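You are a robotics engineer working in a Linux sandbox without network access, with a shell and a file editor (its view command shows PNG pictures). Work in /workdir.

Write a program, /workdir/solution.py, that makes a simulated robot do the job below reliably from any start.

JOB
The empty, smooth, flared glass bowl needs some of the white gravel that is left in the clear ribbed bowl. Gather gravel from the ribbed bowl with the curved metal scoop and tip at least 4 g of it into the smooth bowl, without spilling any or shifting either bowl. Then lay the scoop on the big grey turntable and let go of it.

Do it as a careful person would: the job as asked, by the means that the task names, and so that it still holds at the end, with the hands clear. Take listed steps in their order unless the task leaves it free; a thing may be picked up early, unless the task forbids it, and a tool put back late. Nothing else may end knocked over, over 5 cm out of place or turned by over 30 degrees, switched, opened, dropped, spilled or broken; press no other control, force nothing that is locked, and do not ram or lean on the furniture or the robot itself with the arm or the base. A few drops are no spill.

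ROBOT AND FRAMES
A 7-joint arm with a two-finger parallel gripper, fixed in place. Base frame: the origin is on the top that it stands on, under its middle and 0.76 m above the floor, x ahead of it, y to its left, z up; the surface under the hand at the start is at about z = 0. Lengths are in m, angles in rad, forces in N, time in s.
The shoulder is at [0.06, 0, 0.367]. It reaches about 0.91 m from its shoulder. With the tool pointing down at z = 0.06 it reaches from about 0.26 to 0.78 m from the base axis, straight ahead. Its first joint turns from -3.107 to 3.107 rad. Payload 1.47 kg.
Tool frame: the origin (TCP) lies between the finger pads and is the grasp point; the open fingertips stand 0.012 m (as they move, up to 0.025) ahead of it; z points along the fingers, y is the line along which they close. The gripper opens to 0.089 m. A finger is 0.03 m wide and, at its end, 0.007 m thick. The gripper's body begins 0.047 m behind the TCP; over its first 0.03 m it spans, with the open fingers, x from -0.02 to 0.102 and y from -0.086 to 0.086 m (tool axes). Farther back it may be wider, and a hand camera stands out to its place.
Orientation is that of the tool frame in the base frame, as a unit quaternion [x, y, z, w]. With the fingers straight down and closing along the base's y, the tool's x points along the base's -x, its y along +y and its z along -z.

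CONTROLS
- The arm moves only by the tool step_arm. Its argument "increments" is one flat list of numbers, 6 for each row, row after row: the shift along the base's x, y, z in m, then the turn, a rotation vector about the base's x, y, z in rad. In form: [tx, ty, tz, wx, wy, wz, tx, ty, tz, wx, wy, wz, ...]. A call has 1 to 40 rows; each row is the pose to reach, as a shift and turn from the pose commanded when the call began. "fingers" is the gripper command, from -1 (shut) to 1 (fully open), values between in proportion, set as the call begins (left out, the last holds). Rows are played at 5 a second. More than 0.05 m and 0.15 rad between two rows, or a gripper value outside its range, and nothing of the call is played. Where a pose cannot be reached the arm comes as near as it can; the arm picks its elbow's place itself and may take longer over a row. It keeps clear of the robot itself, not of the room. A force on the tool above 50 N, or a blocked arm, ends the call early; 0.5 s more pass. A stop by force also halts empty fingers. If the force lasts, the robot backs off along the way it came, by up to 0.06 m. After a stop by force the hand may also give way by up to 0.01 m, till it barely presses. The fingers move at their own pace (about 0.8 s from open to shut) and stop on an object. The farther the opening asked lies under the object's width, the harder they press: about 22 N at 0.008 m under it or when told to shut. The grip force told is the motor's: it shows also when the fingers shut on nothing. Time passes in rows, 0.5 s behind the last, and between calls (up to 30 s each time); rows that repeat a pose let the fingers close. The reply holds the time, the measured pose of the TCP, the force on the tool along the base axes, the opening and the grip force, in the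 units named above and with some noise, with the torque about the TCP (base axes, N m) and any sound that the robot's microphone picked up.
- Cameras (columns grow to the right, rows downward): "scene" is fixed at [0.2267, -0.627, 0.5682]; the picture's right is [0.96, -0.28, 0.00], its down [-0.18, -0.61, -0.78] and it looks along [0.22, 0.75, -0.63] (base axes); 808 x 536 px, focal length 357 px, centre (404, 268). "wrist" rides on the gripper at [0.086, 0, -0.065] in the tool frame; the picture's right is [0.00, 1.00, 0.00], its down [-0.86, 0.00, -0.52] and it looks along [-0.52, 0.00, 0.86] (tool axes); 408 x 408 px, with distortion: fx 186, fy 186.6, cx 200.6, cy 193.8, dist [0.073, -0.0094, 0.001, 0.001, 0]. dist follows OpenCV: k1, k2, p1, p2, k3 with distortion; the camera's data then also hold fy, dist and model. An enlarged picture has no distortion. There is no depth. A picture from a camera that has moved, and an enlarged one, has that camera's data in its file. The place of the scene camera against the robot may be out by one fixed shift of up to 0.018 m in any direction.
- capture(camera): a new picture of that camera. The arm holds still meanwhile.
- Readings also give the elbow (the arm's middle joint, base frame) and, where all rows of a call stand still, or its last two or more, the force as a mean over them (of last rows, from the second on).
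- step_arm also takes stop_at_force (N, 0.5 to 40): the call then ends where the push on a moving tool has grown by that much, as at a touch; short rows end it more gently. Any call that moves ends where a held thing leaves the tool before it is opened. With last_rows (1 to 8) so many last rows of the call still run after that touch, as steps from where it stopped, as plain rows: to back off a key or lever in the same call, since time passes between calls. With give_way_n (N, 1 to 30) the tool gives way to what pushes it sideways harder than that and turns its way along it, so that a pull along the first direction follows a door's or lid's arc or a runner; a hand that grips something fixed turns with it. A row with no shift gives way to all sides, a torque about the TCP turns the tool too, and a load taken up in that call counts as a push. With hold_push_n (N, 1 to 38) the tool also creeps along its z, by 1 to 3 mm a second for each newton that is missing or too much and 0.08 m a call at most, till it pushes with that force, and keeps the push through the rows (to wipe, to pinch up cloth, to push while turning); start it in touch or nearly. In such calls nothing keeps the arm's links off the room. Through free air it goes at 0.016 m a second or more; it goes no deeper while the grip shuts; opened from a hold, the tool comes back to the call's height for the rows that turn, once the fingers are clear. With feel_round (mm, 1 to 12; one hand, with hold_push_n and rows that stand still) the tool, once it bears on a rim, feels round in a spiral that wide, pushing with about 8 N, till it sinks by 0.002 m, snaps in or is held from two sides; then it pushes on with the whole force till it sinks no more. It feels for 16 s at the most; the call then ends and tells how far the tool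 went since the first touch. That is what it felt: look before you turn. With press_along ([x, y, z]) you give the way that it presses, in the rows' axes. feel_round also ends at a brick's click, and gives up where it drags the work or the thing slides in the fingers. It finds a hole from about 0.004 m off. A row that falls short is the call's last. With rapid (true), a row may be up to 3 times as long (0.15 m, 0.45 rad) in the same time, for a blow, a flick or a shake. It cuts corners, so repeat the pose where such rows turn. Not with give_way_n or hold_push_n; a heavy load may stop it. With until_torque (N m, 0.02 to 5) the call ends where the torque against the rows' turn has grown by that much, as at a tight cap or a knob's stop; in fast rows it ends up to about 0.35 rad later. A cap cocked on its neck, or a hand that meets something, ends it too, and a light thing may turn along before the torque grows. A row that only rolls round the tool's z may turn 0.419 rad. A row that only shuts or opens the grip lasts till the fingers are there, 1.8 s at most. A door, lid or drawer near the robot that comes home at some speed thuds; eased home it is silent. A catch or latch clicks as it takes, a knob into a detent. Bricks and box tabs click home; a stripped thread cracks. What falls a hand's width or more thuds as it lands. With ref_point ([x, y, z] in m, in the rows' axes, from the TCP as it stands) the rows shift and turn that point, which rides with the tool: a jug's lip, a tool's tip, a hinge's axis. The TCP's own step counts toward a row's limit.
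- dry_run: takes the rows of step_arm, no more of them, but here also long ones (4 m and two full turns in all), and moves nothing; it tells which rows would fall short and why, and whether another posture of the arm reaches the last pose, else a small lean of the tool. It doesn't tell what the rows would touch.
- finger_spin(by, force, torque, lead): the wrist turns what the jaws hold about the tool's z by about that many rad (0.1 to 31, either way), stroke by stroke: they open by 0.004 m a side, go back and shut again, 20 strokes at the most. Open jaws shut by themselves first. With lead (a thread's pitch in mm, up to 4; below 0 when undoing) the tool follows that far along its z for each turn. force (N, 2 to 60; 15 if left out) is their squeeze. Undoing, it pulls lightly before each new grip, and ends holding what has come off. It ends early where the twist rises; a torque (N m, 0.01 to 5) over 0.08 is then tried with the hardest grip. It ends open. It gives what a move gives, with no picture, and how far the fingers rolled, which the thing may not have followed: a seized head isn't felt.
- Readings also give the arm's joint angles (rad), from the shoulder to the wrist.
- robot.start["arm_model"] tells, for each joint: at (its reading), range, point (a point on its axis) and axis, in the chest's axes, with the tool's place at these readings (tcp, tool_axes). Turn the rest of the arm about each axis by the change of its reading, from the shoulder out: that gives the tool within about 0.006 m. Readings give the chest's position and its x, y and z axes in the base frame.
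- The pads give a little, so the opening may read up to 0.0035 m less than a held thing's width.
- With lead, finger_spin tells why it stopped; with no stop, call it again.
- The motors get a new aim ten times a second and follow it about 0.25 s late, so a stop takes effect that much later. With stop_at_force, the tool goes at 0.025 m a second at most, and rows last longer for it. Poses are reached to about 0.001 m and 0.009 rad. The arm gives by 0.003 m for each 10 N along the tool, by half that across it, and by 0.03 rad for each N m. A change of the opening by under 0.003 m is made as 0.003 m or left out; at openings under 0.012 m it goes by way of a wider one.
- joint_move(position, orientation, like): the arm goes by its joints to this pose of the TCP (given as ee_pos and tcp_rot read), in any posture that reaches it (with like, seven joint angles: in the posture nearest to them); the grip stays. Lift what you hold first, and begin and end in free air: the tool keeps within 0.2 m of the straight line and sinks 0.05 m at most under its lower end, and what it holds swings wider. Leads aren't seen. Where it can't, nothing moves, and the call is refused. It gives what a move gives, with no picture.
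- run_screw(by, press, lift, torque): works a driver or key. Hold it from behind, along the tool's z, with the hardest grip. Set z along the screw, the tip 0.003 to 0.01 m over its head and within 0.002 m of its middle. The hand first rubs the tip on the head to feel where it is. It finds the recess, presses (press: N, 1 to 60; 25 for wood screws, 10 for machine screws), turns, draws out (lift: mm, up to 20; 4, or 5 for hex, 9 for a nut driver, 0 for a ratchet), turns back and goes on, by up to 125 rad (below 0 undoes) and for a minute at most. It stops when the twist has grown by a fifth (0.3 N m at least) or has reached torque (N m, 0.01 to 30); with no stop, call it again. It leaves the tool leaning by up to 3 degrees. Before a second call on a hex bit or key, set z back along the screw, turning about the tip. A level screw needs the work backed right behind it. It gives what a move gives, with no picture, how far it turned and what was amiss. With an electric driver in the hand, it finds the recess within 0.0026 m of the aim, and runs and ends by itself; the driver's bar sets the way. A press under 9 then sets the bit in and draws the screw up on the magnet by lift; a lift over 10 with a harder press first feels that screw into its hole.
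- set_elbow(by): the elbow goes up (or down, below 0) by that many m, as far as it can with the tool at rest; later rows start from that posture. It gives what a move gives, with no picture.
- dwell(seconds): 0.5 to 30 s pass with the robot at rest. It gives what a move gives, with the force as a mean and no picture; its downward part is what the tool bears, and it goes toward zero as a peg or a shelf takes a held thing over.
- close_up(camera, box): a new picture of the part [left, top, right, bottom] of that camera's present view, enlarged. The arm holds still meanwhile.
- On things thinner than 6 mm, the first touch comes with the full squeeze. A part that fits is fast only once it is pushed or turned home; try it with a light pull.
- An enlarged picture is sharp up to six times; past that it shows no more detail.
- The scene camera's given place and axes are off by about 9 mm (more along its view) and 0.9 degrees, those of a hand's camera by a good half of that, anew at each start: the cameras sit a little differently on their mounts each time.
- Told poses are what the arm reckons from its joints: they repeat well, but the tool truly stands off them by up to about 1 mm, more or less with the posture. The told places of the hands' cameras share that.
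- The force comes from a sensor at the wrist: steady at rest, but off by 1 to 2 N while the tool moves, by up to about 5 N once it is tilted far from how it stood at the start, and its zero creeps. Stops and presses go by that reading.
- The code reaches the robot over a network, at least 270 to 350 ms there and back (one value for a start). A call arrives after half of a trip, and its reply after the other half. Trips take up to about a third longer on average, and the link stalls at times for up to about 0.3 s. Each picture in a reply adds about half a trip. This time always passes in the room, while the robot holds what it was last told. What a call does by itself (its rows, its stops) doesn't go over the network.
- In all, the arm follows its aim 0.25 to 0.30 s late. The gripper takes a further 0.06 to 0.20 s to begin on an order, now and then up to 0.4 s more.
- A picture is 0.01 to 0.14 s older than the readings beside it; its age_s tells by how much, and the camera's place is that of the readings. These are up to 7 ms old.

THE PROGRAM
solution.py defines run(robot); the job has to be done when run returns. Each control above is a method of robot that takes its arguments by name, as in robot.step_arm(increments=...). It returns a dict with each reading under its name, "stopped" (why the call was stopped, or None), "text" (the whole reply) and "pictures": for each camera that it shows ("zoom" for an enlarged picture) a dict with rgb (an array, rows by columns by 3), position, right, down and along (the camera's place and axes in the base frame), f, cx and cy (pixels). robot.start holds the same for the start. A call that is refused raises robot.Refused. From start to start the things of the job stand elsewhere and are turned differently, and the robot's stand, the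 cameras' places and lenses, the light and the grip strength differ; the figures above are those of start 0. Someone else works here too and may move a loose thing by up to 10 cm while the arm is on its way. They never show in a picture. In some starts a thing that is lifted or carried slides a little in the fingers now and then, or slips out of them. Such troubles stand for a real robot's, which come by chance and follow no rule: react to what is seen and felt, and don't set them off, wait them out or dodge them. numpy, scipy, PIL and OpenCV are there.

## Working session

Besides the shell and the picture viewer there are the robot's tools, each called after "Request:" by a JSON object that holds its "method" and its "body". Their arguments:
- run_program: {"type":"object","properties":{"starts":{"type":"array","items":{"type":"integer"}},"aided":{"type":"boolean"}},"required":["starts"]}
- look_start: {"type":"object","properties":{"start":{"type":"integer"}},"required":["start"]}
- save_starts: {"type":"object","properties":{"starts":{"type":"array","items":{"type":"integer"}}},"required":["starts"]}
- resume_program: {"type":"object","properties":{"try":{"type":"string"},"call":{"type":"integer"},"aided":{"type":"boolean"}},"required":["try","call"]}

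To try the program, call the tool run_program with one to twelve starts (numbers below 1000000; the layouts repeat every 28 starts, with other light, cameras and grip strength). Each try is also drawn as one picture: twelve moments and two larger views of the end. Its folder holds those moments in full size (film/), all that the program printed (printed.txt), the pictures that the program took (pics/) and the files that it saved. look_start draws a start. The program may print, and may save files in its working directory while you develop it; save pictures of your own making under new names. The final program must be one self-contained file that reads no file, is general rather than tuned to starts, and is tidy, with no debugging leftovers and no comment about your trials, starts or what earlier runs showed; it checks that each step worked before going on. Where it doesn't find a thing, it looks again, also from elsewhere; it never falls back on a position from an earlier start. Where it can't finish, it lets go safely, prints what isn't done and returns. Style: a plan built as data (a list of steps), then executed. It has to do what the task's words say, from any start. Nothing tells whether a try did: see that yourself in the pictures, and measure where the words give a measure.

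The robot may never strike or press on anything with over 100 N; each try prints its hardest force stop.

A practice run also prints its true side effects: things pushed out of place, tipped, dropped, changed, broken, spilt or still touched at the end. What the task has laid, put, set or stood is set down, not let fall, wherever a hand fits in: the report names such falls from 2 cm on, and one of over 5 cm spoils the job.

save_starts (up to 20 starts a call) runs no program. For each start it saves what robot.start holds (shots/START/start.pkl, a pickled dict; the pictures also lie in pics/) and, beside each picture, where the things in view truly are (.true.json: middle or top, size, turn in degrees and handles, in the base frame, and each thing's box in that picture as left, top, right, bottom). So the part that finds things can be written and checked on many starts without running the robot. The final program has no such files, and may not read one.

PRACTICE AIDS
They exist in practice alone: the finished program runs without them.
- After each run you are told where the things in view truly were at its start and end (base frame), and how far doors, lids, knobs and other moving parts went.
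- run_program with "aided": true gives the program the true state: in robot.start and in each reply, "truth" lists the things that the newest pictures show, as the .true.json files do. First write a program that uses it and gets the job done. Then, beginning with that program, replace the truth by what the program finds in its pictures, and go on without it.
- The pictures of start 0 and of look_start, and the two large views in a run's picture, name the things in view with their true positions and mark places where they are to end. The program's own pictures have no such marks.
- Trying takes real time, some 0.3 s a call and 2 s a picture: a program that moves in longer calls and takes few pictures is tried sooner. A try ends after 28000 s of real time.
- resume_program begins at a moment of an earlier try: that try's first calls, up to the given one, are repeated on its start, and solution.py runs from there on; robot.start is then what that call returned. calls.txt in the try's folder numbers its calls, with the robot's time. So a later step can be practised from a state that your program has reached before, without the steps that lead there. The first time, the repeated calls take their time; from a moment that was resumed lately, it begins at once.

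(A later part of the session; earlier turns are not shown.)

Request:
{"method": "run_program", "body": {"starts": [491736,626025,390070,469291,382385,239139,564416,901901,464402,294947,946648,32477]}}

```text
start 491736: the program ran to its end; ended at 89 s after 42 calls; force stops 0; side effects: none; picture: runs/055_start491736/film.png
truly, at the start (base frame, m): metal scoop middle [0.796, -0.006, 0.021], turned -162.0 degrees; ribbed bowl middle [0.325, 0.26, 0.044], turned 5.0 degrees; flared bowl middle [0.597, 0.283, 0.047], turned 32.0 degrees; turntable top [0.842, 0.278, 0.027], turned 0.0 degrees; sheet of paper middle [0.64, 0.489, 0.003], its own corners [[0.518, 0.452, 0.016], [0.622, 0.361, 0.001], [0.765, 0.523, 0.001], [0.662, 0.613, 0.018]], 100% lying open; wire stand middle [0.679, 0.494, 0.015], turned to -0.0 degrees (shut 0.0, open 60.0); loaded glue stick middle [0.716, 0.532, 0.092], slid to 0.03 (shut 0.0, open 0.1); glue gun middle [0.697, 0.513, 0.031], turned 45.0 degrees
truly, at the end (base frame, m): metal scoop middle [0.834, 0.283, 0.047], turned -151.0 degrees; ribbed bowl middle [0.325, 0.26, 0.044], turned 6.0 degrees; flared bowl middle [0.597, 0.283, 0.047], turned 32.0 degrees; turntable top [0.842, 0.278, 0.027], turned 0.0 degrees; turntable plate middle [0.842, 0.278, 0.022], turned to 0.1 degrees (shut 0.0, open 360.0); loaded glue stick middle [0.716, 0.532, 0.092], slid to 0.03 (shut 0.0, open 0.1); glue gun middle [0.697, 0.513, 0.031], turned 45.0 degrees; glue gun trigger middle [0.699, 0.515, 0.038], turned to -0.0 degrees (shut 0.0, open 18.0); wire stand middle [0.679, 0.494, 0.015], turned to -0.0 degrees (shut 0.0, open 60.0); round wooden plaque middle [1.05, 0.2, 0.006], turned 20.0 degrees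; sheet of paper middle [0.64, 0.489, 0.003], its own corners [[0.518, 0.452, 0.016], [0.622, 0.361, 0.001], [0.765, 0.523, 0.001], [0.662, 0.613, 0.018]], 100% lying open; outlet switch middle [1.11, 0.322, 0.039], turned to 14.0 degrees (shut -14.0, open 14.0); glue gun plug middle [1.11, 0.4, 0.041], turned 0.0 degrees
truly, parts that move: wire stand turns from 0 (shut) to 60 (open) degrees: -0 at the start, -0 to -0 on the way, -0 at the end; loaded glue stick slides from 0 (shut) to 100 (open) mm: 30 at the start, 30 to 30 on the way, 30 at the end; turntable plate turns from 0 (shut) to 360 (open) degrees: 0 at the start, 0 to 0.2 on the way, 0.1 at the end; outlet switch turns from -14 (shut) to 14 (open) degrees: 14 at the start, 14 to 14 on the way, 14 at the end; glue gun trigger turns from 0 (shut) to 18 (open) degrees: -0 at the start, -0 to -0 on the way, -0 at the end
Done: about 11 g of gravel show in the smooth bowl, and the scoop lies on the turntable.

start 626025: the program ran to its end; ended at 140 s after 67 calls; force stops 0; side effects: none; picture: runs/055_start626025/film.png
truly, at the start (base frame, m): metal scoop middle [0.492, -0.02, 0.021], turned 8.0 degrees; ribbed bowl middle [0.083, 0.37, 0.044], turned 101.0 degrees; flared bowl middle [0.399, 0.251, 0.047], turned -65.0 degrees; turntable top [0.742, 0.278, 0.027], turned 0.0 degrees; turntable plate middle [0.742, 0.278, 0.022], turned to 0.0 degrees (shut 0.0, open 360.0)
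truly, at the end (base frame, m): metal scoop middle [0.745, 0.289, 0.048], turned -104.0 degrees; ribbed bowl middle [0.083, 0.37, 0.044], turned 101.0 degrees; flared bowl middle [0.399, 0.251, 0.047], turned -65.0 degrees; turntable top [0.742, 0.278, 0.027], turned 0.0 degrees; turntable plate middle [0.742, 0.278, 0.022], turned to 0.3 degrees (shut 0.0, open 360.0); loaded glue stick middle [0.616, 0.532, 0.092], slid to 0.03 (shut 0.0, open 0.1); round wooden plaque middle [0.95, 0.2, 0.006], turned 20.0 degrees; glue gun middle [0.597, 0.513, 0.031], turned 45.0 degrees; glue gun trigger middle [0.599, 0.515, 0.038], turned to -0.0 degrees (shut 0.0, open 18.0); outlet switch middle [1.01, 0.322, 0.039], turned to 14.0 degrees (shut -14.0, open 14.0); wire stand middle [0.579, 0.494, 0.015], turned to -0.0 degrees (shut 0.0, open 60.0); glue gun plug middle [1.01, 0.4, 0.041], turned 0.0 degrees; sheet of paper middle [0.54, 0.489, 0.003], its own corners [[0.418, 0.452, 0.016], [0.522, 0.361, 0.001], [0.665, 0.523, 0.001], [0.562, 0.613, 0.018]], 100% lying open
truly, parts that move: turntable plate turns from 0 (shut) to 360 (open) degrees: 0 at the start, 0 to 0.4 on the way, 0.3 at the end; black can trigger turns from 0 (shut) to 17 (open) degrees: -0 at the start, -0 to -0 on the way, -0 at the end; gold can trigger turns from 0 (shut) to 17 (open) degrees: -0 at the start, -0 to -0 on the way, -0 at the end; loaded glue stick slides from 0 (shut) to 100 (open) mm: 30 at the start, 30 to 30 on the way, 30 at the end; wire stand turns from 0 (shut) to 60 (open) degrees: -0 at the start, -0 to -0 on the way, -0 at the end; glue gun trigger turns from 0 (shut) to 18 (open) degrees: -0 at the start, -0 to -0 on the way, -0 at the end; outlet switch turns from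 -14 (shut) to 14 (open) degrees: 14 at the start, 14 to 14 on the way, 14 at the end
Could not take the scoop: the scoop has left the fingers.
Done: about 13 g of gravel show in the smooth bowl, and the scoop lies on the turntable.

start 390070: the program ran to its end; ended at 106 s after 48 calls; force stops 0; side effects: none; picture: runs/055_start390070/film.png
truly, at the start (base frame, m): metal scoop middle [0.599, -0.046, 0.021], turned -145.0 degrees; ribbed bowl middle [0.206, 0.344, 0.044], turned -73.0 degrees; flared bowl middle [0.488, 0.197, 0.047], turned -130.0 degrees; turntable top [0.742, 0.228, 0.027], turned 0.0 degrees; black spray paint can middle [0.17, 0.59, 0.114], turned 0.0 degrees; gold can trigger middle [0.266, 0.64, 0.201], turned to -0.0 degrees (shut 0.0, open 17.0); gold spray paint can middle [0.29, 0.66, 0.114], turned 40.0 degrees; sheet of paper middle [0.54, 0.439, 0.003], its own corners [[0.418, 0.402, 0.016], [0.522, 0.311, 0.001], [0.665, 0.473, 0.001], [0.562, 0.563, 0.018]], 100% lying open
truly, at the end (base frame, m): metal scoop middle [0.737, 0.234, 0.047], turned -136.0 degrees; ribbed bowl middle [0.206, 0.344, 0.044], turned -73.0 degrees; flared bowl middle [0.488, 0.197, 0.047], turned -130.0 degrees; turntable top [0.742, 0.228, 0.027], turned 0.0 degrees; turntable plate middle [0.742, 0.228, 0.022], turned to -0.0 degrees (shut 0.0, open 360.0); loaded glue stick middle [0.616, 0.482, 0.092], slid to 0.03 (shut 0.0, open 0.1); glue gun middle [0.597, 0.463, 0.031], turned 45.0 degrees; glue gun trigger middle [0.599, 0.465, 0.038], turned to -0.0 degrees (shut 0.0, open 18.0); wire stand middle [0.579, 0.444, 0.015], turned to -0.0 degrees (shut 0.0, open 60.0); round wooden plaque middle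 [0.95, 0.15, 0.006], turned 20.0 degrees; sheet of paper middle [0.54, 0.439, 0.003], its own corners [[0.418, 0.402, 0.016], [0.522, 0.311, 0.001], [0.665, 0.473, 0.001], [0.562, 0.563, 0.018]], 100% lying open; outlet switch middle [1.01, 0.272, 0.039], turned to 14.0 degrees (shut -14.0, open 14.0); glue gun plug middle [1.01, 0.35, 0.041], turned 0.0 degrees
truly, parts that move: gold can trigger turns from 0 (shut) to 17 (open) degrees: -0 at the start, -0 to -0 on the way, -0 at the end; loaded glue stick slides from 0 (shut) to 100 (open) mm: 30 at the start, 30 to 30 on the way, 30 at the end; glue gun trigger turns from 0 (shut) to 18 (open) degrees: -0 at the start, -0 to -0 on the way, -0 at the end; wire stand turns from 0 (shut) to 60 (open) degrees: -0 at the start, -0 to -0 on the way, -0 at the end; turntable plate turns from 0 (shut) to 360 (open) degrees: 0 at the start, -0.1 to 0 on the way, -0 at the end; outlet switch turns from -14 (shut) to 14 (open) degrees: 14 at the start, 14 to 14 on the way, 14 at the end
Done: about 14 g of gravel show in the smooth bowl, and the scoop lies on the turntable.

start 469291: the program ran to its end; ended at 126 s after 59 calls; force stops 0; side effects: none; picture: runs/055_start469291/film.png
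truly, at the start (base frame, m): metal scoop middle [0.318, -0.006, 0.021], turned 134.0 degrees; ribbed bowl middle [0.852, -0.288, 0.044], turned 180.0 degrees; flared bowl middle [0.619, -0.272, 0.047], turned -108.0 degrees; turntable top [0.308, -0.278, 0.027], turned 180.0 degrees; turntable plate middle [0.308, -0.278, 0.022], turned to 0.0 degrees (shut 0.0, open 360.0); glue gun middle [0.453, -0.513, 0.031], turned -135.0 degrees; wire stand middle [0.471, -0.495, 0.015], turned to -0.0 degrees (shut 0.0, open 60.0); glue gun trigger middle [0.451, -0.515, 0.038], turned to -0.0 degrees (shut 0.0, open 18.0); sheet of paper middle [0.51, -0.489, 0.003], its own corners [[0.631, -0.452, 0.016], [0.528, -0.361, 0.001], [0.385, -0.523, 0.001], [0.488, -0.613, 0.018]], 100% lying open
truly, at the end (base frame, m): metal scoop middle [0.31, -0.276, 0.047], turned 58.0 degrees; ribbed bowl middle [0.852, -0.288, 0.044], turned 180.0 degrees; flared bowl middle [0.619, -0.272, 0.047], turned -108.0 degrees; turntable top [0.308, -0.278, 0.027], turned -180.0 degrees; turntable plate middle [0.308, -0.278, 0.022], turned to 0.2 degrees (shut 0.0, open 360.0); loaded glue stick middle [0.434, -0.532, 0.092], slid to 0.03 (shut 0.0, open 0.1); glue gun middle [0.453, -0.513, 0.031], turned -135.0 degrees; glue gun trigger middle [0.451, -0.515, 0.038], turned to -0.0 degrees (shut 0.0, open 18.0); round wooden plaque middle [0.1, -0.2, 0.006], turned -160.0 degrees; wire stand middle [0.471, -0.495, 0.015], turned to -0.0 degrees (shut 0.0, open 60.0); outlet switch middle [0.039, -0.322, 0.039], turned to 14.0 degrees (shut -14.0, open 14.0); sheet of paper middle [0.51, -0.489, 0.003], its own corners [[0.631, -0.452, 0.016], [0.528, -0.361, 0.001], [0.385, -0.523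, 0.001], [0.488, -0.613, 0.018]], 100% lying open; glue gun plug middle [0.04, -0.4, 0.041], turned 180.0 degrees
truly, parts that move: turntable plate turns from 0 (shut) to 360 (open) degrees: 0 at the start, 0 to 0.4 on the way, 0.2 at the end; wire stand turns from 0 (shut) to 60 (open) degrees: -0 at the start, -0 to -0 on the way, -0 at the end; glue gun trigger turns from 0 (shut) to 18 (open) degrees: -0 at the start, -0 to -0 on the way, -0 at the end; outlet switch turns from -14 (shut) to 14 (open) degrees: 14 at the start, 14 to 14 on the way, 14 at the end; loaded glue stick slides from 0 (shut) to 100 (open) mm: 30 at the start, 30 to 30 on the way, 30 at the end
Done: about 11 g of gravel show in the smooth bowl, and the scoop lies on the turntable.

start 382385: the program ran to its end; ended at 112 s after 50 calls; force stops 0; side effects: none; picture: runs/055_start382385/film.png
truly, at the start (base frame, m): metal scoop middle [0.281, 0.345, 0.021], turned 67.0 degrees; ribbed bowl middle [0.815, 0.417, 0.044], turned 143.0 degrees; flared bowl middle [0.633, 0.22, 0.047], turned -6.0 degrees; turntable top [0.414, 0.021, 0.027], turned -135.0 degrees; turntable plate middle [0.414, 0.021, 0.022], turned to 0.0 degrees (shut 0.0, open 360.0); loaded glue stick middle [0.683, -0.069, 0.092], slid to 0.03 (shut 0.0, open 0.1); glue gun middle [0.683, -0.042, 0.031], turned -90.0 degrees; glue gun trigger middle [0.683, -0.045, 0.038], turned to -0.0 degrees (shut 0.0, open 18.0); wire stand middle [0.683, -0.016, 0.015], turned to -0.0 degrees (shut 0.0, open 60.0); sheet of paper middle [0.706, 0.015, 0.003], its own corners [[0.766, 0.127, 0.016], [0.629, 0.118, 0.001], [0.642, -0.097, 0.001], [0.779, -0.089, 0.018]], 100% lying open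; glue gun cord middle [0.549, -0.233, 0.011]; round wooden plaque middle [0.212, -0.071, 0.006], turned -115.0 degrees; outlet switch middle [0.256, -0.2, 0.039], turned to 14.0 degrees (shut -14.0, open 14.0); glue gun plug middle [0.311, -0.254, 0.041], turned -135.0 degrees
truly, at the end (base frame, m): metal scoop middle [0.423, 0.023, 0.047], turned 104.0 degrees; ribbed bowl middle [0.815, 0.417, 0.044], turned 143.0 degrees; flared bowl middle [0.633, 0.22, 0.047], turned -6.0 degrees; turntable top [0.414, 0.021, 0.027], turned -134.0 degrees; turntable plate middle [0.414, 0.021, 0.022], turned to 0.8 degrees (shut 0.0, open 360.0); loaded glue stick middle [0.683, -0.069, 0.092], slid to 0.03 (shut 0.0, open 0.1); glue gun middle [0.683, -0.042, 0.031], turned -90.0 degrees; glue gun trigger middle [0.683, -0.045, 0.038], turned to -0.0 degrees (shut 0.0, open 18.0); wire stand middle [0.683, -0.016, 0.015], turned to -0.0 degrees (shut 0.0, open 60.0); round wooden plaque middle [0.212, -0.071, 0.006], turned -115.0 degrees; sheet of paper middle [0.706, 0.015, 0.003], its own corners [[0.766, 0.127, 0.016], [0.629, 0.118, 0.001], [0.642, -0.097, 0.001], [0.779, -0.089, 0.018]], 100% lying open; outlet switch middle [0.256, -0.2, 0.039], turned to 14.0 degrees (shut -14.0, open 14.0); glue gun plug middle [0.311, -0.254, 0.041], turned -135.0 degrees; glue gun cord middle [0.549, -0.233, 0.011]
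truly, parts that move: turntable plate turns from 0 (shut) to 360 (open) degrees: 0 at the start, 0 to 0.8 on the way, 0.8 at the end; loaded glue stick slides from 0 (shut) to 100 (open) mm: 30 at the start, 30 to 30 on the way, 30 at the end; glue gun trigger turns from 0 (shut) to 18 (open) degrees: -0 at the start, -0 to -0 on the way, -0 at the end; wire stand turns from 0 (shut) to 60 (open) degrees: -0 at the start, -0 to -0 on the way, -0 at the end; outlet switch turns from -14 (shut) to 14 (open) degrees: 14 at the start, 14 to 14 on the way, 14 at the end; desk fan vanes turns from 0 (shut) to 180 (open) degrees: 0 at the start, 0 to 0 on the way, 0 at the end; gold can trigger turns from 0 (shut) to 17 (open) degrees: -0 at the start, -0 to -0 on the way, -0 at the end
Done: about 14 g of gravel show in the smooth bowl, and the scoop lies on the turntable.

start 239139: the program ran to its end; ended at 94 s after 43 calls; force stops 0; side effects: none; picture: runs/055_start239139/film.png
truly, at the start (base frame, m): metal scoop middle [0.832, -0.036, 0.021], turned 175.0 degrees; ribbed bowl middle [0.331, 0.228, 0.044], turned -15.0 degrees; flared bowl middle [0.618, 0.183, 0.047], turned 101.0 degrees; turntable top [0.842, 0.228, 0.027], turned 0.0 degrees; black spray paint can middle [0.27, 0.59, 0.114], turned 0.0 degrees; gold can trigger middle [0.366, 0.64, 0.201], turned to -0.0 degrees (shut 0.0, open 17.0); gold spray paint can middle [0.39, 0.66, 0.114], turned 40.0 degrees; small clay pot middle [0.16, 0.655, 0.04], turned 0.0 degrees; bag of wooden balls middle [-0.084, 0.272, 0.007], its own corners [[-0.042, 0.203, 0.006], [-0.004, 0.267, 0.004], [-0.125, 0.34, 0.007], [-0.163, 0.276, 0.008]], 96% lying open
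truly, at the end (base frame, m): metal scoop middle [0.839, 0.236, 0.047], turned -136.0 degrees; ribbed bowl middle [0.331, 0.228, 0.044], turned -15.0 degrees; flared bowl middle [0.618, 0.183, 0.047], turned 101.0 degrees; turntable top [0.842, 0.228, 0.027], turned 0.0 degrees; turntable plate middle [0.842, 0.228, 0.022], turned to -0.1 degrees (shut 0.0, open 360.0); loaded glue stick middle [0.716, 0.482, 0.092], slid to 0.03 (shut 0.0, open 0.1); glue gun middle [0.697, 0.463, 0.031], turned 45.0 degrees; glue gun trigger middle [0.699, 0.465, 0.038], turned to -0.0 degrees (shut 0.0, open 18.0); wire stand middle [0.679, 0.444, 0.015], turned to -0.0 degrees (shut 0.0, open 60.0); round wooden plaque middle [1.05, 0.15, 0.006], turned 20.0 degrees; sheet of paper middle [0.64, 0.439, 0.003], its own corners [[0.518, 0.402, 0.016], [0.622, 0.311, 0.001], [0.765, 0.473, 0.001], [0.662, 0.563, 0.018]], 100% lying open; outlet switch middle [1.11, 0.272, 0.039], turned to 14.0 degrees (shut -14.0, open 14.0); glue gun plug middle [1.11, 0.35, 0.041], turned 0.0 degrees
truly, parts that move: gold can trigger turns from 0 (shut) to 17 (open) degrees: -0 at the start, -0 to -0 on the way, -0 at the end; turntable plate turns from 0 (shut) to 360 (open) degrees: 0 at the start, -0.1 to 0.2 on the way, -0.1 at the end; outlet switch turns from -14 (shut) to 14 (open) degrees: 14 at the start, 14 to 14 on the way, 14 at the end; wire stand turns from 0 (shut) to 60 (open) degrees: -0 at the start, -0 to -0 on the way, -0 at the end; glue gun trigger turns from 0 (shut) to 18 (open) degrees: -0 at the start, -0 to -0 on the way, -0 at the end; loaded glue stick slides from 0 (shut) to 100 (open) mm: 30 at the start, 30 to 30 on the way, 30 at the end
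Done: about 13 g of gravel show in the smooth bowl, and the scoop lies on the turntable.

start 564416: the program ran to its end; ended at 107 s after 48 calls; force stops 0; side effects: none; picture: runs/055_start564416/film.png
truly, at the start (base frame, m): metal scoop middle [0.677, 0.043, 0.021], turned 179.0 degrees; ribbed bowl middle [0.217, 0.332, 0.044], turned 96.0 degrees; flared bowl middle [0.482, 0.242, 0.047], turned 14.0 degrees; turntable top [0.792, 0.228, 0.027], turned 0.0 degrees
truly, at the end (base frame, m): metal scoop middle [0.78, 0.237, 0.047], turned -151.0 degrees; ribbed bowl middle [0.217, 0.332, 0.044], turned 96.0 degrees; flared bowl middle [0.482, 0.242, 0.047], turned 14.0 degrees; turntable top [0.792, 0.228, 0.027], turned 0.0 degrees; turntable plate middle [0.792, 0.228, 0.022], turned to -0.2 degrees (shut 0.0, open 360.0); loaded glue stick middle [0.666, 0.482, 0.092], slid to 0.03 (shut 0.0, open 0.1); glue gun middle [0.647, 0.463, 0.031], turned 45.0 degrees; glue gun trigger middle [0.649, 0.465, 0.038], turned to -0.0 degrees (shut 0.0, open 18.0); wire stand middle [0.629, 0.444, 0.015], turned to -0.0 degrees (shut 0.0, open 60.0); round wooden plaque middle [1.0, 0.15, 0.006], turned 20.0 degrees; sheet of paper middle [0.59, 0.439, 0.003], its own corners [[0.468, 0.402, 0.016], [0.572, 0.311, 0.001], [0.715, 0.473, 0.001], [0.612, 0.563, 0.018]], 100% lying open; outlet switch middle [1.06, 0.272, 0.039], turned to 14.0 degrees (shut -14.0, open 14.0); glue gun plug middle [1.06, 0.35, 0.041], turned 0.0 degrees
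truly, parts that move: black can trigger turns from 0 (shut) to 17 (open) degrees: -0 at the start, -0 to -0 on the way, -0 at the end; gold can trigger turns from 0 (shut) to 17 (open) degrees: -0 at the start, -0 to -0 on the way, -0 at the end; loaded glue stick slides from 0 (shut) to 100 (open) mm: 30 at the start, 30 to 30 on the way, 30 at the end; glue gun trigger turns from 0 (shut) to 18 (open) degrees: -0 at the start, -0 to -0 on the way, -0 at the end; turntable plate turns from 0 (shut) to 360 (open) degrees: 0 at the start, -0.2 to 0 on the way, -0.2 at the end; wire stand turns from 0 (shut) to 60 (open) degrees: -0 at the start, -0 to -0 on the way, -0 at the end; outlet switch turns from -14 (shut) to 14 (open) degrees: 14 at the start, 14 to 14 on the way, 14 at the end
Done: about 9 g of gravel show in the smooth bowl, and the scoop lies on the turntable.

start 901901: the program ran to its end; ended at 112 s after 52 calls; force stops 0; side effects: none; picture: runs/055_start901901/film.png
truly, at the start (base frame, m): metal scoop middle [0.293, 0.248, 0.021], turned -173.0 degrees; ribbed bowl middle [0.781, 0.422, 0.044], turned -136.0 degrees; flared bowl middle [0.579, 0.229, 0.047], turned -126.0 degrees; turntable top [0.414, 0.021, 0.027], turned -135.0 degrees; loaded glue stick middle [0.683, -0.069, 0.092], slid to 0.03 (shut 0.0, open 0.1); glue gun middle [0.683, -0.042, 0.031], turned -90.0 degrees; glue gun trigger middle [0.683, -0.045, 0.038], turned to -0.0 degrees (shut 0.0, open 18.0); turntable plate middle [0.414, 0.021, 0.022], turned to 0.0 degrees (shut 0.0, open 360.0); wire stand middle [0.683, -0.016, 0.015], turned to -0.0 degrees (shut 0.0, open 60.0); glue gun cord middle [0.549, -0.233, 0.011]; sheet of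 paper middle [0.706, 0.015, 0.003], its own corners [[0.766, 0.127, 0.016], [0.629, 0.118, 0.001], [0.642, -0.097, 0.001], [0.779, -0.089, 0.018]], 100% lying open; glue gun plug middle [0.311, -0.254, 0.041], turned -135.0 degrees; outlet switch middle [0.256, -0.2, 0.039], turned to 14.0 degrees (shut -14.0, open 14.0); round wooden plaque middle [0.212, -0.071, 0.006], turned -115.0 degrees; large wooden ball middle [0.877, -0.089, 0.017], turned -43.0 degrees; large wooden ball middle [0.892, -0.113, 0.017], turned 160.0 degrees
truly, at the end (base frame, m): metal scoop middle [0.422, 0.024, 0.047], turned 90.0 degrees; ribbed bowl middle [0.781, 0.422, 0.044], turned -136.0 degrees; flared bowl middle [0.579, 0.229, 0.047], turned -126.0 degrees; turntable top [0.414, 0.021, 0.027], turned -135.0 degrees; turntable plate middle [0.414, 0.021, 0.022], turned to 0.0 degrees (shut 0.0, open 360.0); loaded glue stick middle [0.683, -0.069, 0.092], slid to 0.03 (shut 0.0, open 0.1); glue gun middle [0.683, -0.042, 0.031], turned -90.0 degrees; glue gun trigger middle [0.683, -0.045, 0.038], turned to -0.0 degrees (shut 0.0, open 18.0); wire stand middle [0.683, -0.016, 0.015], turned to -0.0 degrees (shut 0.0, open 60.0); round wooden plaque middle [0.212, -0.071, 0.006], turned -115.0 degrees; sheet of paper middle [0.706, 0.015, 0.003], its own corners [[0.766, 0.127, 0.016], [0.629, 0.118, 0.001], [0.642, -0.097, 0.001], [0.779, -0.089, 0.018]], 100% lying open; outlet switch middle [0.256, -0.2, 0.039], turned to 14.0 degrees (shut -14.0, open 14.0); glue gun plug middle [0.311, -0.254, 0.041], turned -135.0 degrees; glue gun cord middle [0.549, -0.233, 0.011]
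truly, parts that move: loaded glue stick slides from 0 (shut) to 100 (open) mm: 30 at the start, 30 to 30 on the way, 30 at the end; glue gun trigger turns from 0 (shut) to 18 (open) degrees: -0 at the start, -0 to -0 on the way, -0 at the end; turntable plate turns from 0 (shut) to 360 (open) degrees: 0 at the start, 0 to 0 on the way, 0 at the end; wire stand turns from 0 (shut) to 60 (open) degrees: -0 at the start, -0 to -0 on the way, -0 at the end; outlet switch turns from -14 (shut) to 14 (open) degrees: 14 at the start, 14 to 14 on the way, 14 at the end
Done: about 8 g of gravel show in the smooth bowl, and the scoop lies on the turntable.

start 464402: the program ran to its end; ended at 138 s after 65 calls; force stops 0; side effects: none; picture: runs/055_start464402/film.png
truly, at the start (base frame, m): metal scoop middle [0.534, 0.034, 0.021], turned -105.0 degrees; ribbed bowl middle [0.167, 0.369, 0.044], turned -164.0 degrees; flared bowl middle [0.458, 0.265, 0.047], turned 95.0 degrees; turntable top [0.742, 0.278, 0.027], turned 0.0 degrees
truly, at the end (base frame, m): metal scoop middle [0.752, 0.288, 0.048], turned -135.0 degrees; ribbed bowl middle [0.167, 0.369, 0.044], turned -164.0 degrees; flared bowl middle [0.458, 0.265, 0.047], turned 95.0 degrees; turntable top [0.742, 0.278, 0.027], turned 0.0 degrees; turntable plate middle [0.742, 0.278, 0.022], turned to -0.1 degrees (shut 0.0, open 360.0); loaded glue stick middle [0.616, 0.532, 0.092], slid to 0.03 (shut 0.0, open 0.1); glue gun middle [0.597, 0.513, 0.031], turned 45.0 degrees; glue gun trigger middle [0.599, 0.515, 0.038], turned to -0.0 degrees (shut 0.0, open 18.0); wire stand middle [0.579, 0.494, 0.015], turned to -0.0 degrees (shut 0.0, open 60.0); round wooden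 plaque middle [0.95, 0.2, 0.006], turned 20.0 degrees; sheet of paper middle [0.54, 0.489, 0.003], its own corners [[0.418, 0.452, 0.016], [0.522, 0.361, 0.001], [0.665, 0.523, 0.001], [0.562, 0.613, 0.018]], 100% lying open; outlet switch middle [1.01, 0.322, 0.039], turned to 14.0 degrees (shut -14.0, open 14.0); glue gun plug middle [1.01, 0.4, 0.041], turned 0.0 degrees
truly, parts that move: gold can trigger turns from 0 (shut) to 17 (open) degrees: -0 at the start, -0 to -0 on the way, -0 at the end; loaded glue stick slides from 0 (shut) to 100 (open) mm: 30 at the start, 30 to 30 on the way, 30 at the end; wire stand turns from 0 (shut) to 60 (open) degrees: -0 at the start, -0 to -0 on the way, -0 at the end; turntable plate turns from 0 (shut) to 360 (open) degrees: 0 at the start, -0.1 to 0 on the way, -0.1 at the end; outlet switch turns from -14 (shut) to 14 (open) degrees: 14 at the start, 14 to 14 on the way, 14 at the end; glue gun trigger turns from 0 (shut) to 18 (open) degrees: -0 at the start, -0 to -0 on the way, -0 at the end
Could not take the scoop: the scoop has left the fingers.
Done: about 24 g of gravel show in the smooth bowl, and the scoop lies on the turntable.

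start 294947: the program ran to its end; ended at 107 s after 50 calls; force stops 0; side effects: none; picture: runs/055_start294947/film.png
truly, at the start (base frame, m): metal scoop middle [0.63, 0.026, 0.021], turned -86.0 degrees; ribbed bowl middle [0.223, 0.365, 0.044], turned -83.0 degrees; flared bowl middle [0.524, 0.308, 0.047], turned 15.0 degrees; turntable top [0.792, 0.278, 0.027], turned 0.0 degrees; black spray paint can middle [0.22, 0.64, 0.114], turned 0.0 degrees
truly, at the end (base frame, m): metal scoop middle [0.795, 0.281, 0.047], turned 180.0 degrees; ribbed bowl middle [0.223, 0.365, 0.044], turned -83.0 degrees; flared bowl middle [0.524, 0.308, 0.047], turned 15.0 degrees; turntable top [0.792, 0.278, 0.027], turned 0.0 degrees; turntable plate middle [0.792, 0.278, 0.022], turned to 0.1 degrees (shut 0.0, open 360.0); loaded glue stick middle [0.666, 0.532, 0.092], slid to 0.03 (shut 0.0, open 0.1); glue gun middle [0.647, 0.513, 0.031], turned 45.0 degrees; glue gun trigger middle [0.649, 0.515, 0.038], turned to -0.0 degrees (shut 0.0, open 18.0); wire stand middle [0.629, 0.494, 0.015], turned to -0.0 degrees (shut 0.0, open 60.0); sheet of paper middle [0.59, 0.489, 0.003], its own corners [[0.468, 0.452, 0.016], [0.572, 0.361, 0.001], [0.715, 0.523, 0.001], [0.612, 0.613, 0.018]], 100% lying open; round wooden plaque middle [1.0, 0.2, 0.006], turned 20.0 degrees; outlet switch middle [1.06, 0.322, 0.039], turned to 14.0 degrees (shut -14.0, open 14.0); glue gun plug middle [1.06, 0.4, 0.041], turned 0.0 degrees; glue gun cord middle [0.877, 0.553, 0.011]
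truly, parts that move: gold can trigger turns from 0 (shut) to 17 (open) degrees: -0 at the start, -0 to -0 on the way, -0 at the end; loaded glue stick slides from 0 (shut) to 100 (open) mm: 30 at the start, 30 to 30 on the way, 30 at the end; wire stand turns from 0 (shut) to 60 (open) degrees: -0 at the start, -0 to -0 on the way, -0 at the end; glue gun trigger turns from 0 (shut) to 18 (open) degrees: -0 at the start, -0 to -0 on the way, -0 at the end; turntable plate turns from 0 (shut) to 360 (open) degrees: 0 at the start, 0 to 0.3 on the way, 0.1 at the end; outlet switch turns from -14 (shut) to 14 (open) degrees: 14 at the start, 14 to 14 on the way, 14 at the end
Done: about 12 g of gravel show in the smooth bowl, and the scoop lies on the turntable.

start 946648: the program ran to its end; ended at 129 s after 58 calls; force stops 0; side effects: none; picture: runs/055_start946648/film.png
truly, at the start (base frame, m): metal scoop middle [0.265, 0.281, 0.021], turned 21.0 degrees; ribbed bowl middle [0.806, 0.399, 0.044], turned -135.0 degrees; flared bowl middle [0.631, 0.235, 0.047], turned -62.0 degrees; turntable top [0.414, 0.021, 0.027], turned -135.0 degrees
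truly, at the end (base frame, m): metal scoop middle [0.409, 0.021, 0.047], turned 88.0 degrees; ribbed bowl middle [0.806, 0.399, 0.044], turned -135.0 degrees; flared bowl middle [0.631, 0.235, 0.047], turned -62.0 degrees; turntable top [0.414, 0.021, 0.027], turned -135.0 degrees; turntable plate middle [0.414, 0.021, 0.022], turned to 0.3 degrees (shut 0.0, open 360.0); loaded glue stick middle [0.683, -0.069, 0.092], slid to 0.03 (shut 0.0, open 0.1); glue gun middle [0.683, -0.042, 0.031], turned -90.0 degrees; glue gun trigger middle [0.683, -0.045, 0.038], turned to -0.0 degrees (shut 0.0, open 18.0); wire stand middle [0.683, -0.016, 0.015], turned to -0.0 degrees (shut 0.0, open 60.0); round wooden plaque middle [0.212, -0.071, 0.006], turned -115.0 degrees; sheet of paper middle [0.706, 0.015, 0.003], its own corners [[0.766, 0.127, 0.016], [0.629, 0.118, 0.001], [0.642, -0.097, 0.001], [0.779, -0.089, 0.018]], 100% lying open; outlet switch middle [0.256, -0.2, 0.039], turned to 14.0 degrees (shut -14.0, open 14.0); glue gun plug middle [0.311, -0.254, 0.041], turned -135.0 degrees; glue gun cord middle [0.549, -0.233, 0.011]
truly, parts that move: turntable plate turns from 0 (shut) to 360 (open) degrees: 0 at the start, 0 to 0.5 on the way, 0.3 at the end; loaded glue stick slides from 0 (shut) to 100 (open) mm: 30 at the start, 30 to 30 on the way, 30 at the end; wire stand turns from 0 (shut) to 60 (open) degrees: -0 at the start, -0 to -0 on the way, -0 at the end; outlet switch turns from -14 (shut) to 14 (open) degrees: 14 at the start, 14 to 14 on the way, 14 at the end; glue gun trigger turns from 0 (shut) to 18 (open) degrees: -0 at the start, -0 to -0 on the way, -0 at the end
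Could not take the scoop: the scoop has left the fingers.
Done: about 14 g of gravel show in the smooth bowl, and the scoop lies on the turntable.

start 32477: the program ran to its end; ended at 111 s after 51 calls; force stops 0; side effects: none; picture: runs/055_start32477/film.png
truly, at the start (base frame, m): metal scoop middle [0.475, 0.035, 0.021], turned -167.0 degrees; ribbed bowl middle [0.211, 0.325, 0.044], turned -40.0 degrees; flared bowl middle [0.46, 0.29, 0.047], turned 0.0 degrees; turntable top [0.792, 0.278, 0.027], turned 0.0 degrees
truly, at the end (base frame, m): metal scoop middle [0.792, 0.292, 0.047], turned -137.0 degrees; ribbed bowl middle [0.211, 0.325, 0.044], turned -40.0 degrees; flared bowl middle [0.46, 0.29, 0.047], turned 0.0 degrees; turntable top [0.792, 0.278, 0.027], turned 0.0 degrees; turntable plate middle [0.792, 0.278, 0.022], turned to -0.2 degrees (shut 0.0, open 360.0); loaded glue stick middle [0.666, 0.532, 0.092], slid to 0.03 (shut 0.0, open 0.1); round wooden plaque middle [1.0, 0.2, 0.006], turned 20.0 degrees; glue gun middle [0.647, 0.513, 0.031], turned 45.0 degrees; glue gun trigger middle [0.649, 0.515, 0.038], turned to -0.0 degrees (shut 0.0, open 18.0); outlet switch middle [1.06, 0.322, 0.039], turned to 14.0 degrees (shut -14.0, open 14.0); wire stand middle [0.629, 0.494, 0.015], turned to -0.0 degrees (shut 0.0, open 60.0); glue gun plug middle [1.06, 0.4, 0.041], turned 0.0 degrees; sheet of paper middle [0.59, 0.489, 0.003], its own corners [[0.468, 0.452, 0.016], [0.572, 0.361, 0.001], [0.715, 0.523, 0.001], [0.612, 0.613, 0.018]], 100% lying open
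truly, parts that move: gold can trigger turns from 0 (shut) to 17 (open) degrees: -0 at the start, -0 to -0 on the way, -0 at the end; loaded glue stick slides from 0 (shut) to 100 (open) mm: 30 at the start, 30 to 30 on the way, 30 at the end; wire stand turns from 0 (shut) to 60 (open) degrees: -0 at the start, -0 to -0 on the way, -0 at the end; glue gun trigger turns from 0 (shut) to 18 (open) degrees: -0 at the start, -0 to -0 on the way, -0 at the end; turntable plate turns from 0 (shut) to 360 (open) degrees: 0 at the start, -0.5 to 0 on the way, -0.2 at the end; outlet switch turns from -14 (shut) to 14 (open) degrees: 14 at the start, 14 to 14 on the way, 14 at the end
Done: about 14 g of gravel show in the smooth bowl, and the scoop lies on the turntable.
```

```bash
cd /workdir && ls -t dev | head -20; ls runs/055_start564416 runs/055_start564416/pics runs/055_start564416/film; tail -25 runs/055_start564416/calls.txt | cut -c1-200
```

```text
bowls.py
solution_final1.py
p4_legs.py
p1_geom.py
p2_vision.py
p5_job.py
x_weigh.py
t_493.py
t_pull.py
t_clear2.py
t_437.py
loads.py
rec.py
x_back.py
p3_plan.py
t_onturn.py
t_marg.py
solution_043.py
t_cam.py
lib.py
runs/055_start564416:
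calls.txt
film
film.png
pics
printed.txt
solution.py

runs/055_start564416/film:
00_0s.png
01_11s.png
02_17s.png
03_30s.png
04_40s.png
05_56s.png
06_62s.png
07_76s.png
08_82s.png
09_95s.png
10_101s.png
11_107s.png

runs/055_start564416/pics:
000_scene.json
000_scene.png
000_wrist.json
000_wrist.png
007_wrist.json
007_wrist.png
008_zoom.json
008_zoom.png
010_zoom.json
010_zoom.png
011_zoom.json
011_zoom.png
014_wrist.json
014_wrist.png
018_wrist.json
018_wrist.png
019_zoom.json
019_zoom.png
024_wrist.json
024_wrist.png
027_wrist.json
027_wrist.png
031_wrist.json
031_wrist.png
035_wrist.json
035_wrist.png
041_zoom.json
041_zoom.png
044_wrist.json
044_wrist.png
047_zoom.json
047_zoom.png
051_wrist.json
051_wrist.png
059_wrist.json
059_wrist.png
060_zoom.json
060_zoom.png
063_wrist.json
063_wrist.png
24 47.1 s capture
25 50.4 s step_arm
26 55.5 s step_arm
27 55.9 s capture
28 61.8 s step_arm
29 64.6 s step_arm
30 69.6 s step_arm
31 70.0 s close_up
32 76.0 s step_arm
33 76.5 s capture
34 82.3 s step_arm
35 82.7 s close_up
36 84.5 s step_arm
37 89.9 s step_arm
38 90.3 s capture
39 93.9 s step_arm
40 95.5 s step_arm
41 97.7 s step_arm
42 99.7 s joint_move
43 101.4 s joint_move
44 101.8 s capture
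45 102.8 s close_up
46 104.9 s joint_move
47 106.7 s joint_move
48 107.0 s capture
```

```bash
cd /workdir && cat dev/bowls.py
```

```text
import sys,glob,cv2,numpy as np,re
ims=[]
for d in sorted(glob.glob(f'runs/{sys.argv[1]}_start*')):
    f=sorted(glob.glob(d+'/pics/*zoom*.png'))[-1]; im=cv2.resize(cv2.imread(f),(400,400))
    g=re.findall(r'about (\d+) g',open(d+'/printed.txt').read())
    cv2.putText(im,d.split('start')[1]+' '+g[-1]+' g',(5,390),0,.7,(0,0,255),2); ims.append(im)
while len(ims)%4: ims.append(ims[0]*0)
cv2.imwrite('/tmp/m.png',np.vstack([np.hstack(ims[i:i+4]) for i in range(0,len(ims),4)]))
```

```bash
cd /workdir && python3 dev/bowls.py 055 && python3 - <<'E'
import glob,cv2,numpy as np
ims=[]
for d in sorted(glob.glob('runs/055_start*')):
    f=sorted(glob.glob(d+'/pics/*wrist*.png'))[-1]; im=cv2.resize(cv2.imread(f),(400,400))
    cv2.putText(im,d.split('start')[1],(5,390),0,.7,(0,0,255),2); ims.append(im)
cv2.imwrite('/tmp/m2.png',np.vstack([np.hstack(ims[i:i+4]) for i in range(0,len(ims),4)]))
E
grep -H -v '^Done' runs/05[45]_start*/printed.txt | cut -c1-200
```

```text
runs/054_start636281/printed.txt:Could not take the scoop: the scoop has left the fingers.
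runs/054_start683373/printed.txt:Could not take the scoop: the scoop has left the fingers.
runs/054_start773826/printed.txt:Could not see whether the smooth bowl needs more: only about 5 g show in the smooth bowl.
runs/054_start773826/printed.txt:Could not take the scoop: the scoop has left the fingers.
runs/054_start773826/printed.txt:Could not take the scoop: the arm stopped short (stopped in row 9: the held thing left the tool; the commanded pose is now the measured one).
runs/054_start774884/printed.txt:Could not gather gravel from the ribbed bowl: the scoop has slid in the fingers.
runs/055_start464402/printed.txt:Could not take the scoop: the scoop has left the fingers.
runs/055_start626025/printed.txt:Could not take the scoop: the scoop has left the fingers.
runs/055_start946648/printed.txt:Could not take the scoop: the scoop has left the fingers.
```

View /tmp/m.png

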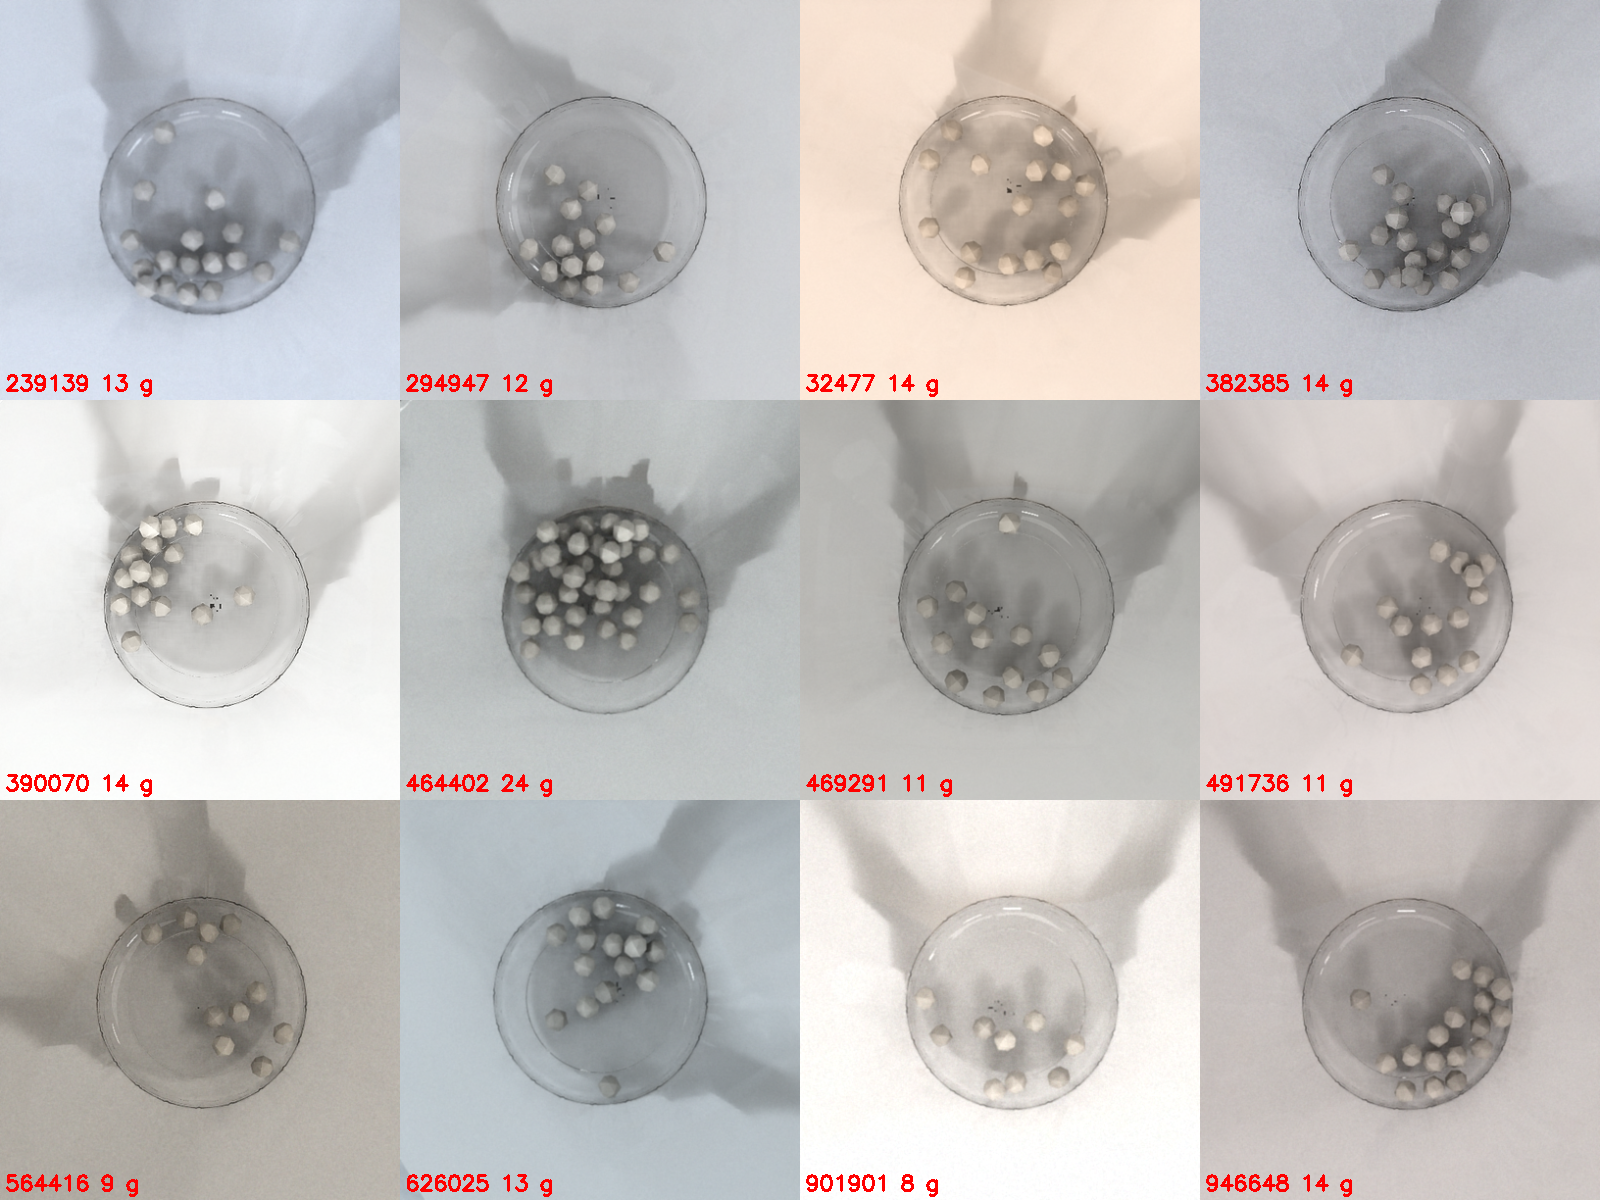

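View /tmp/m2.png

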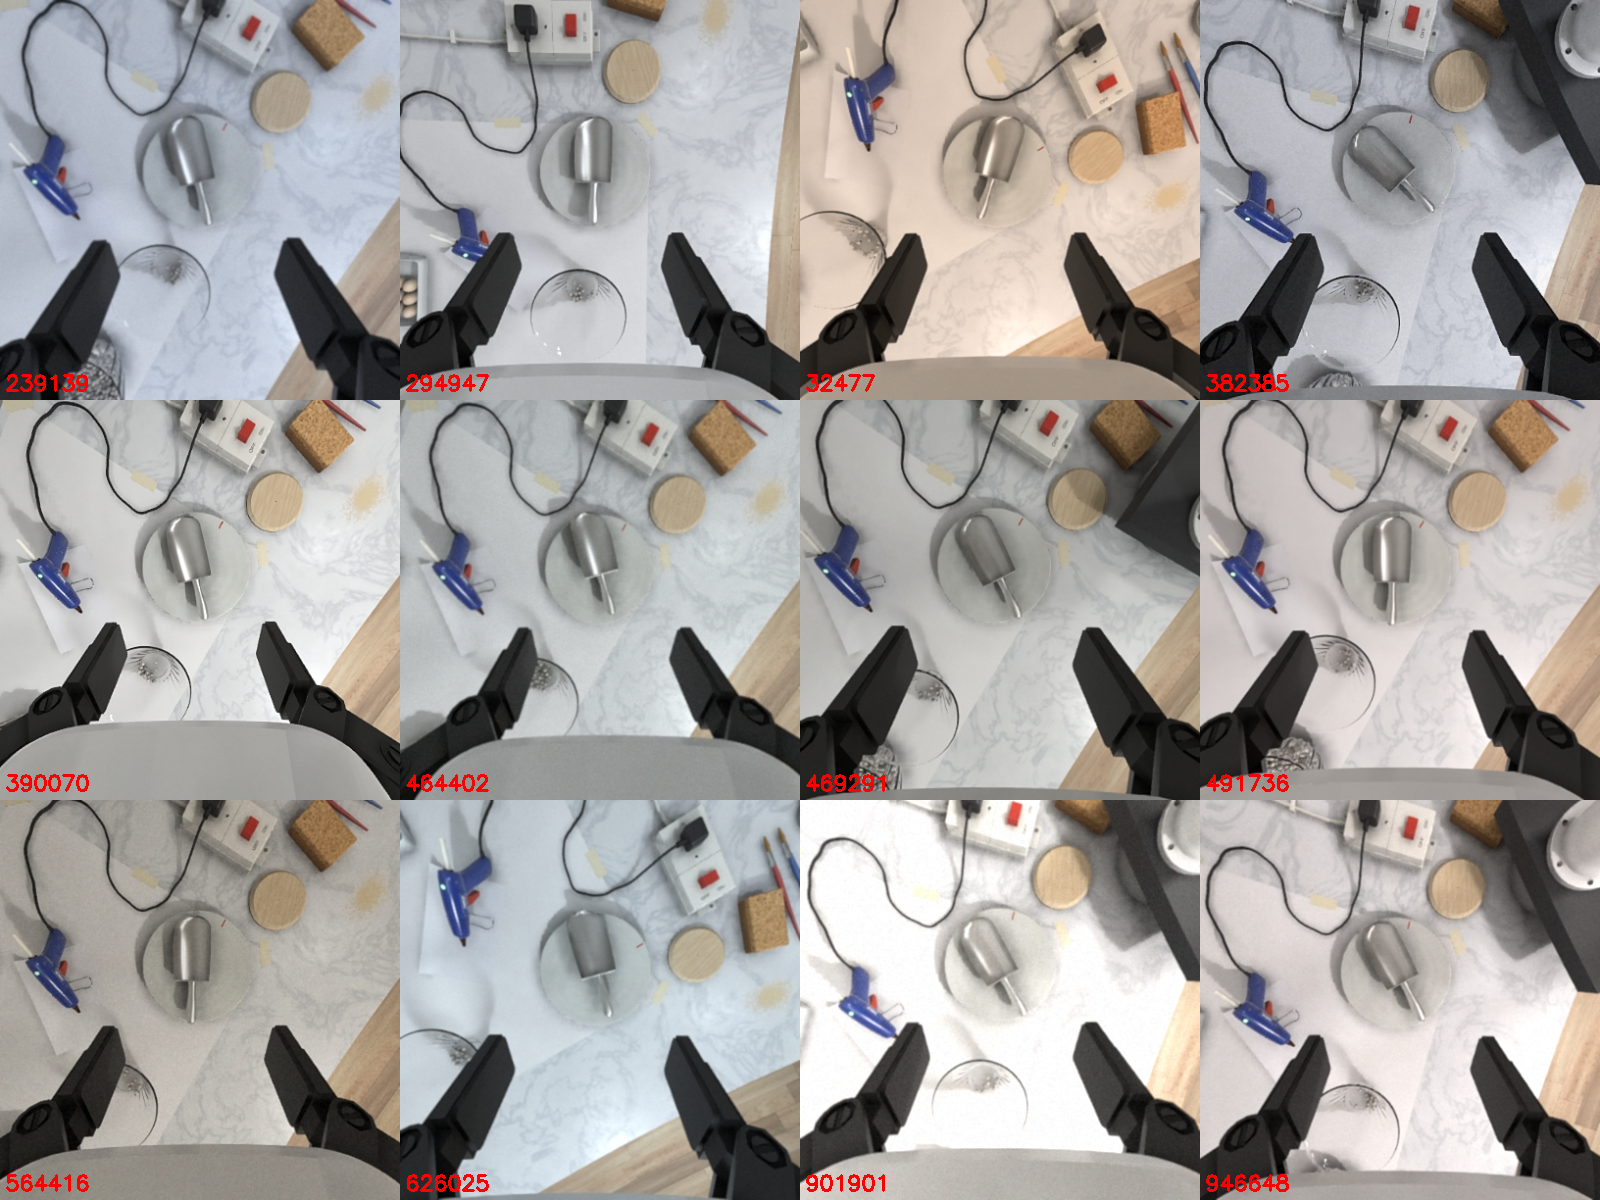

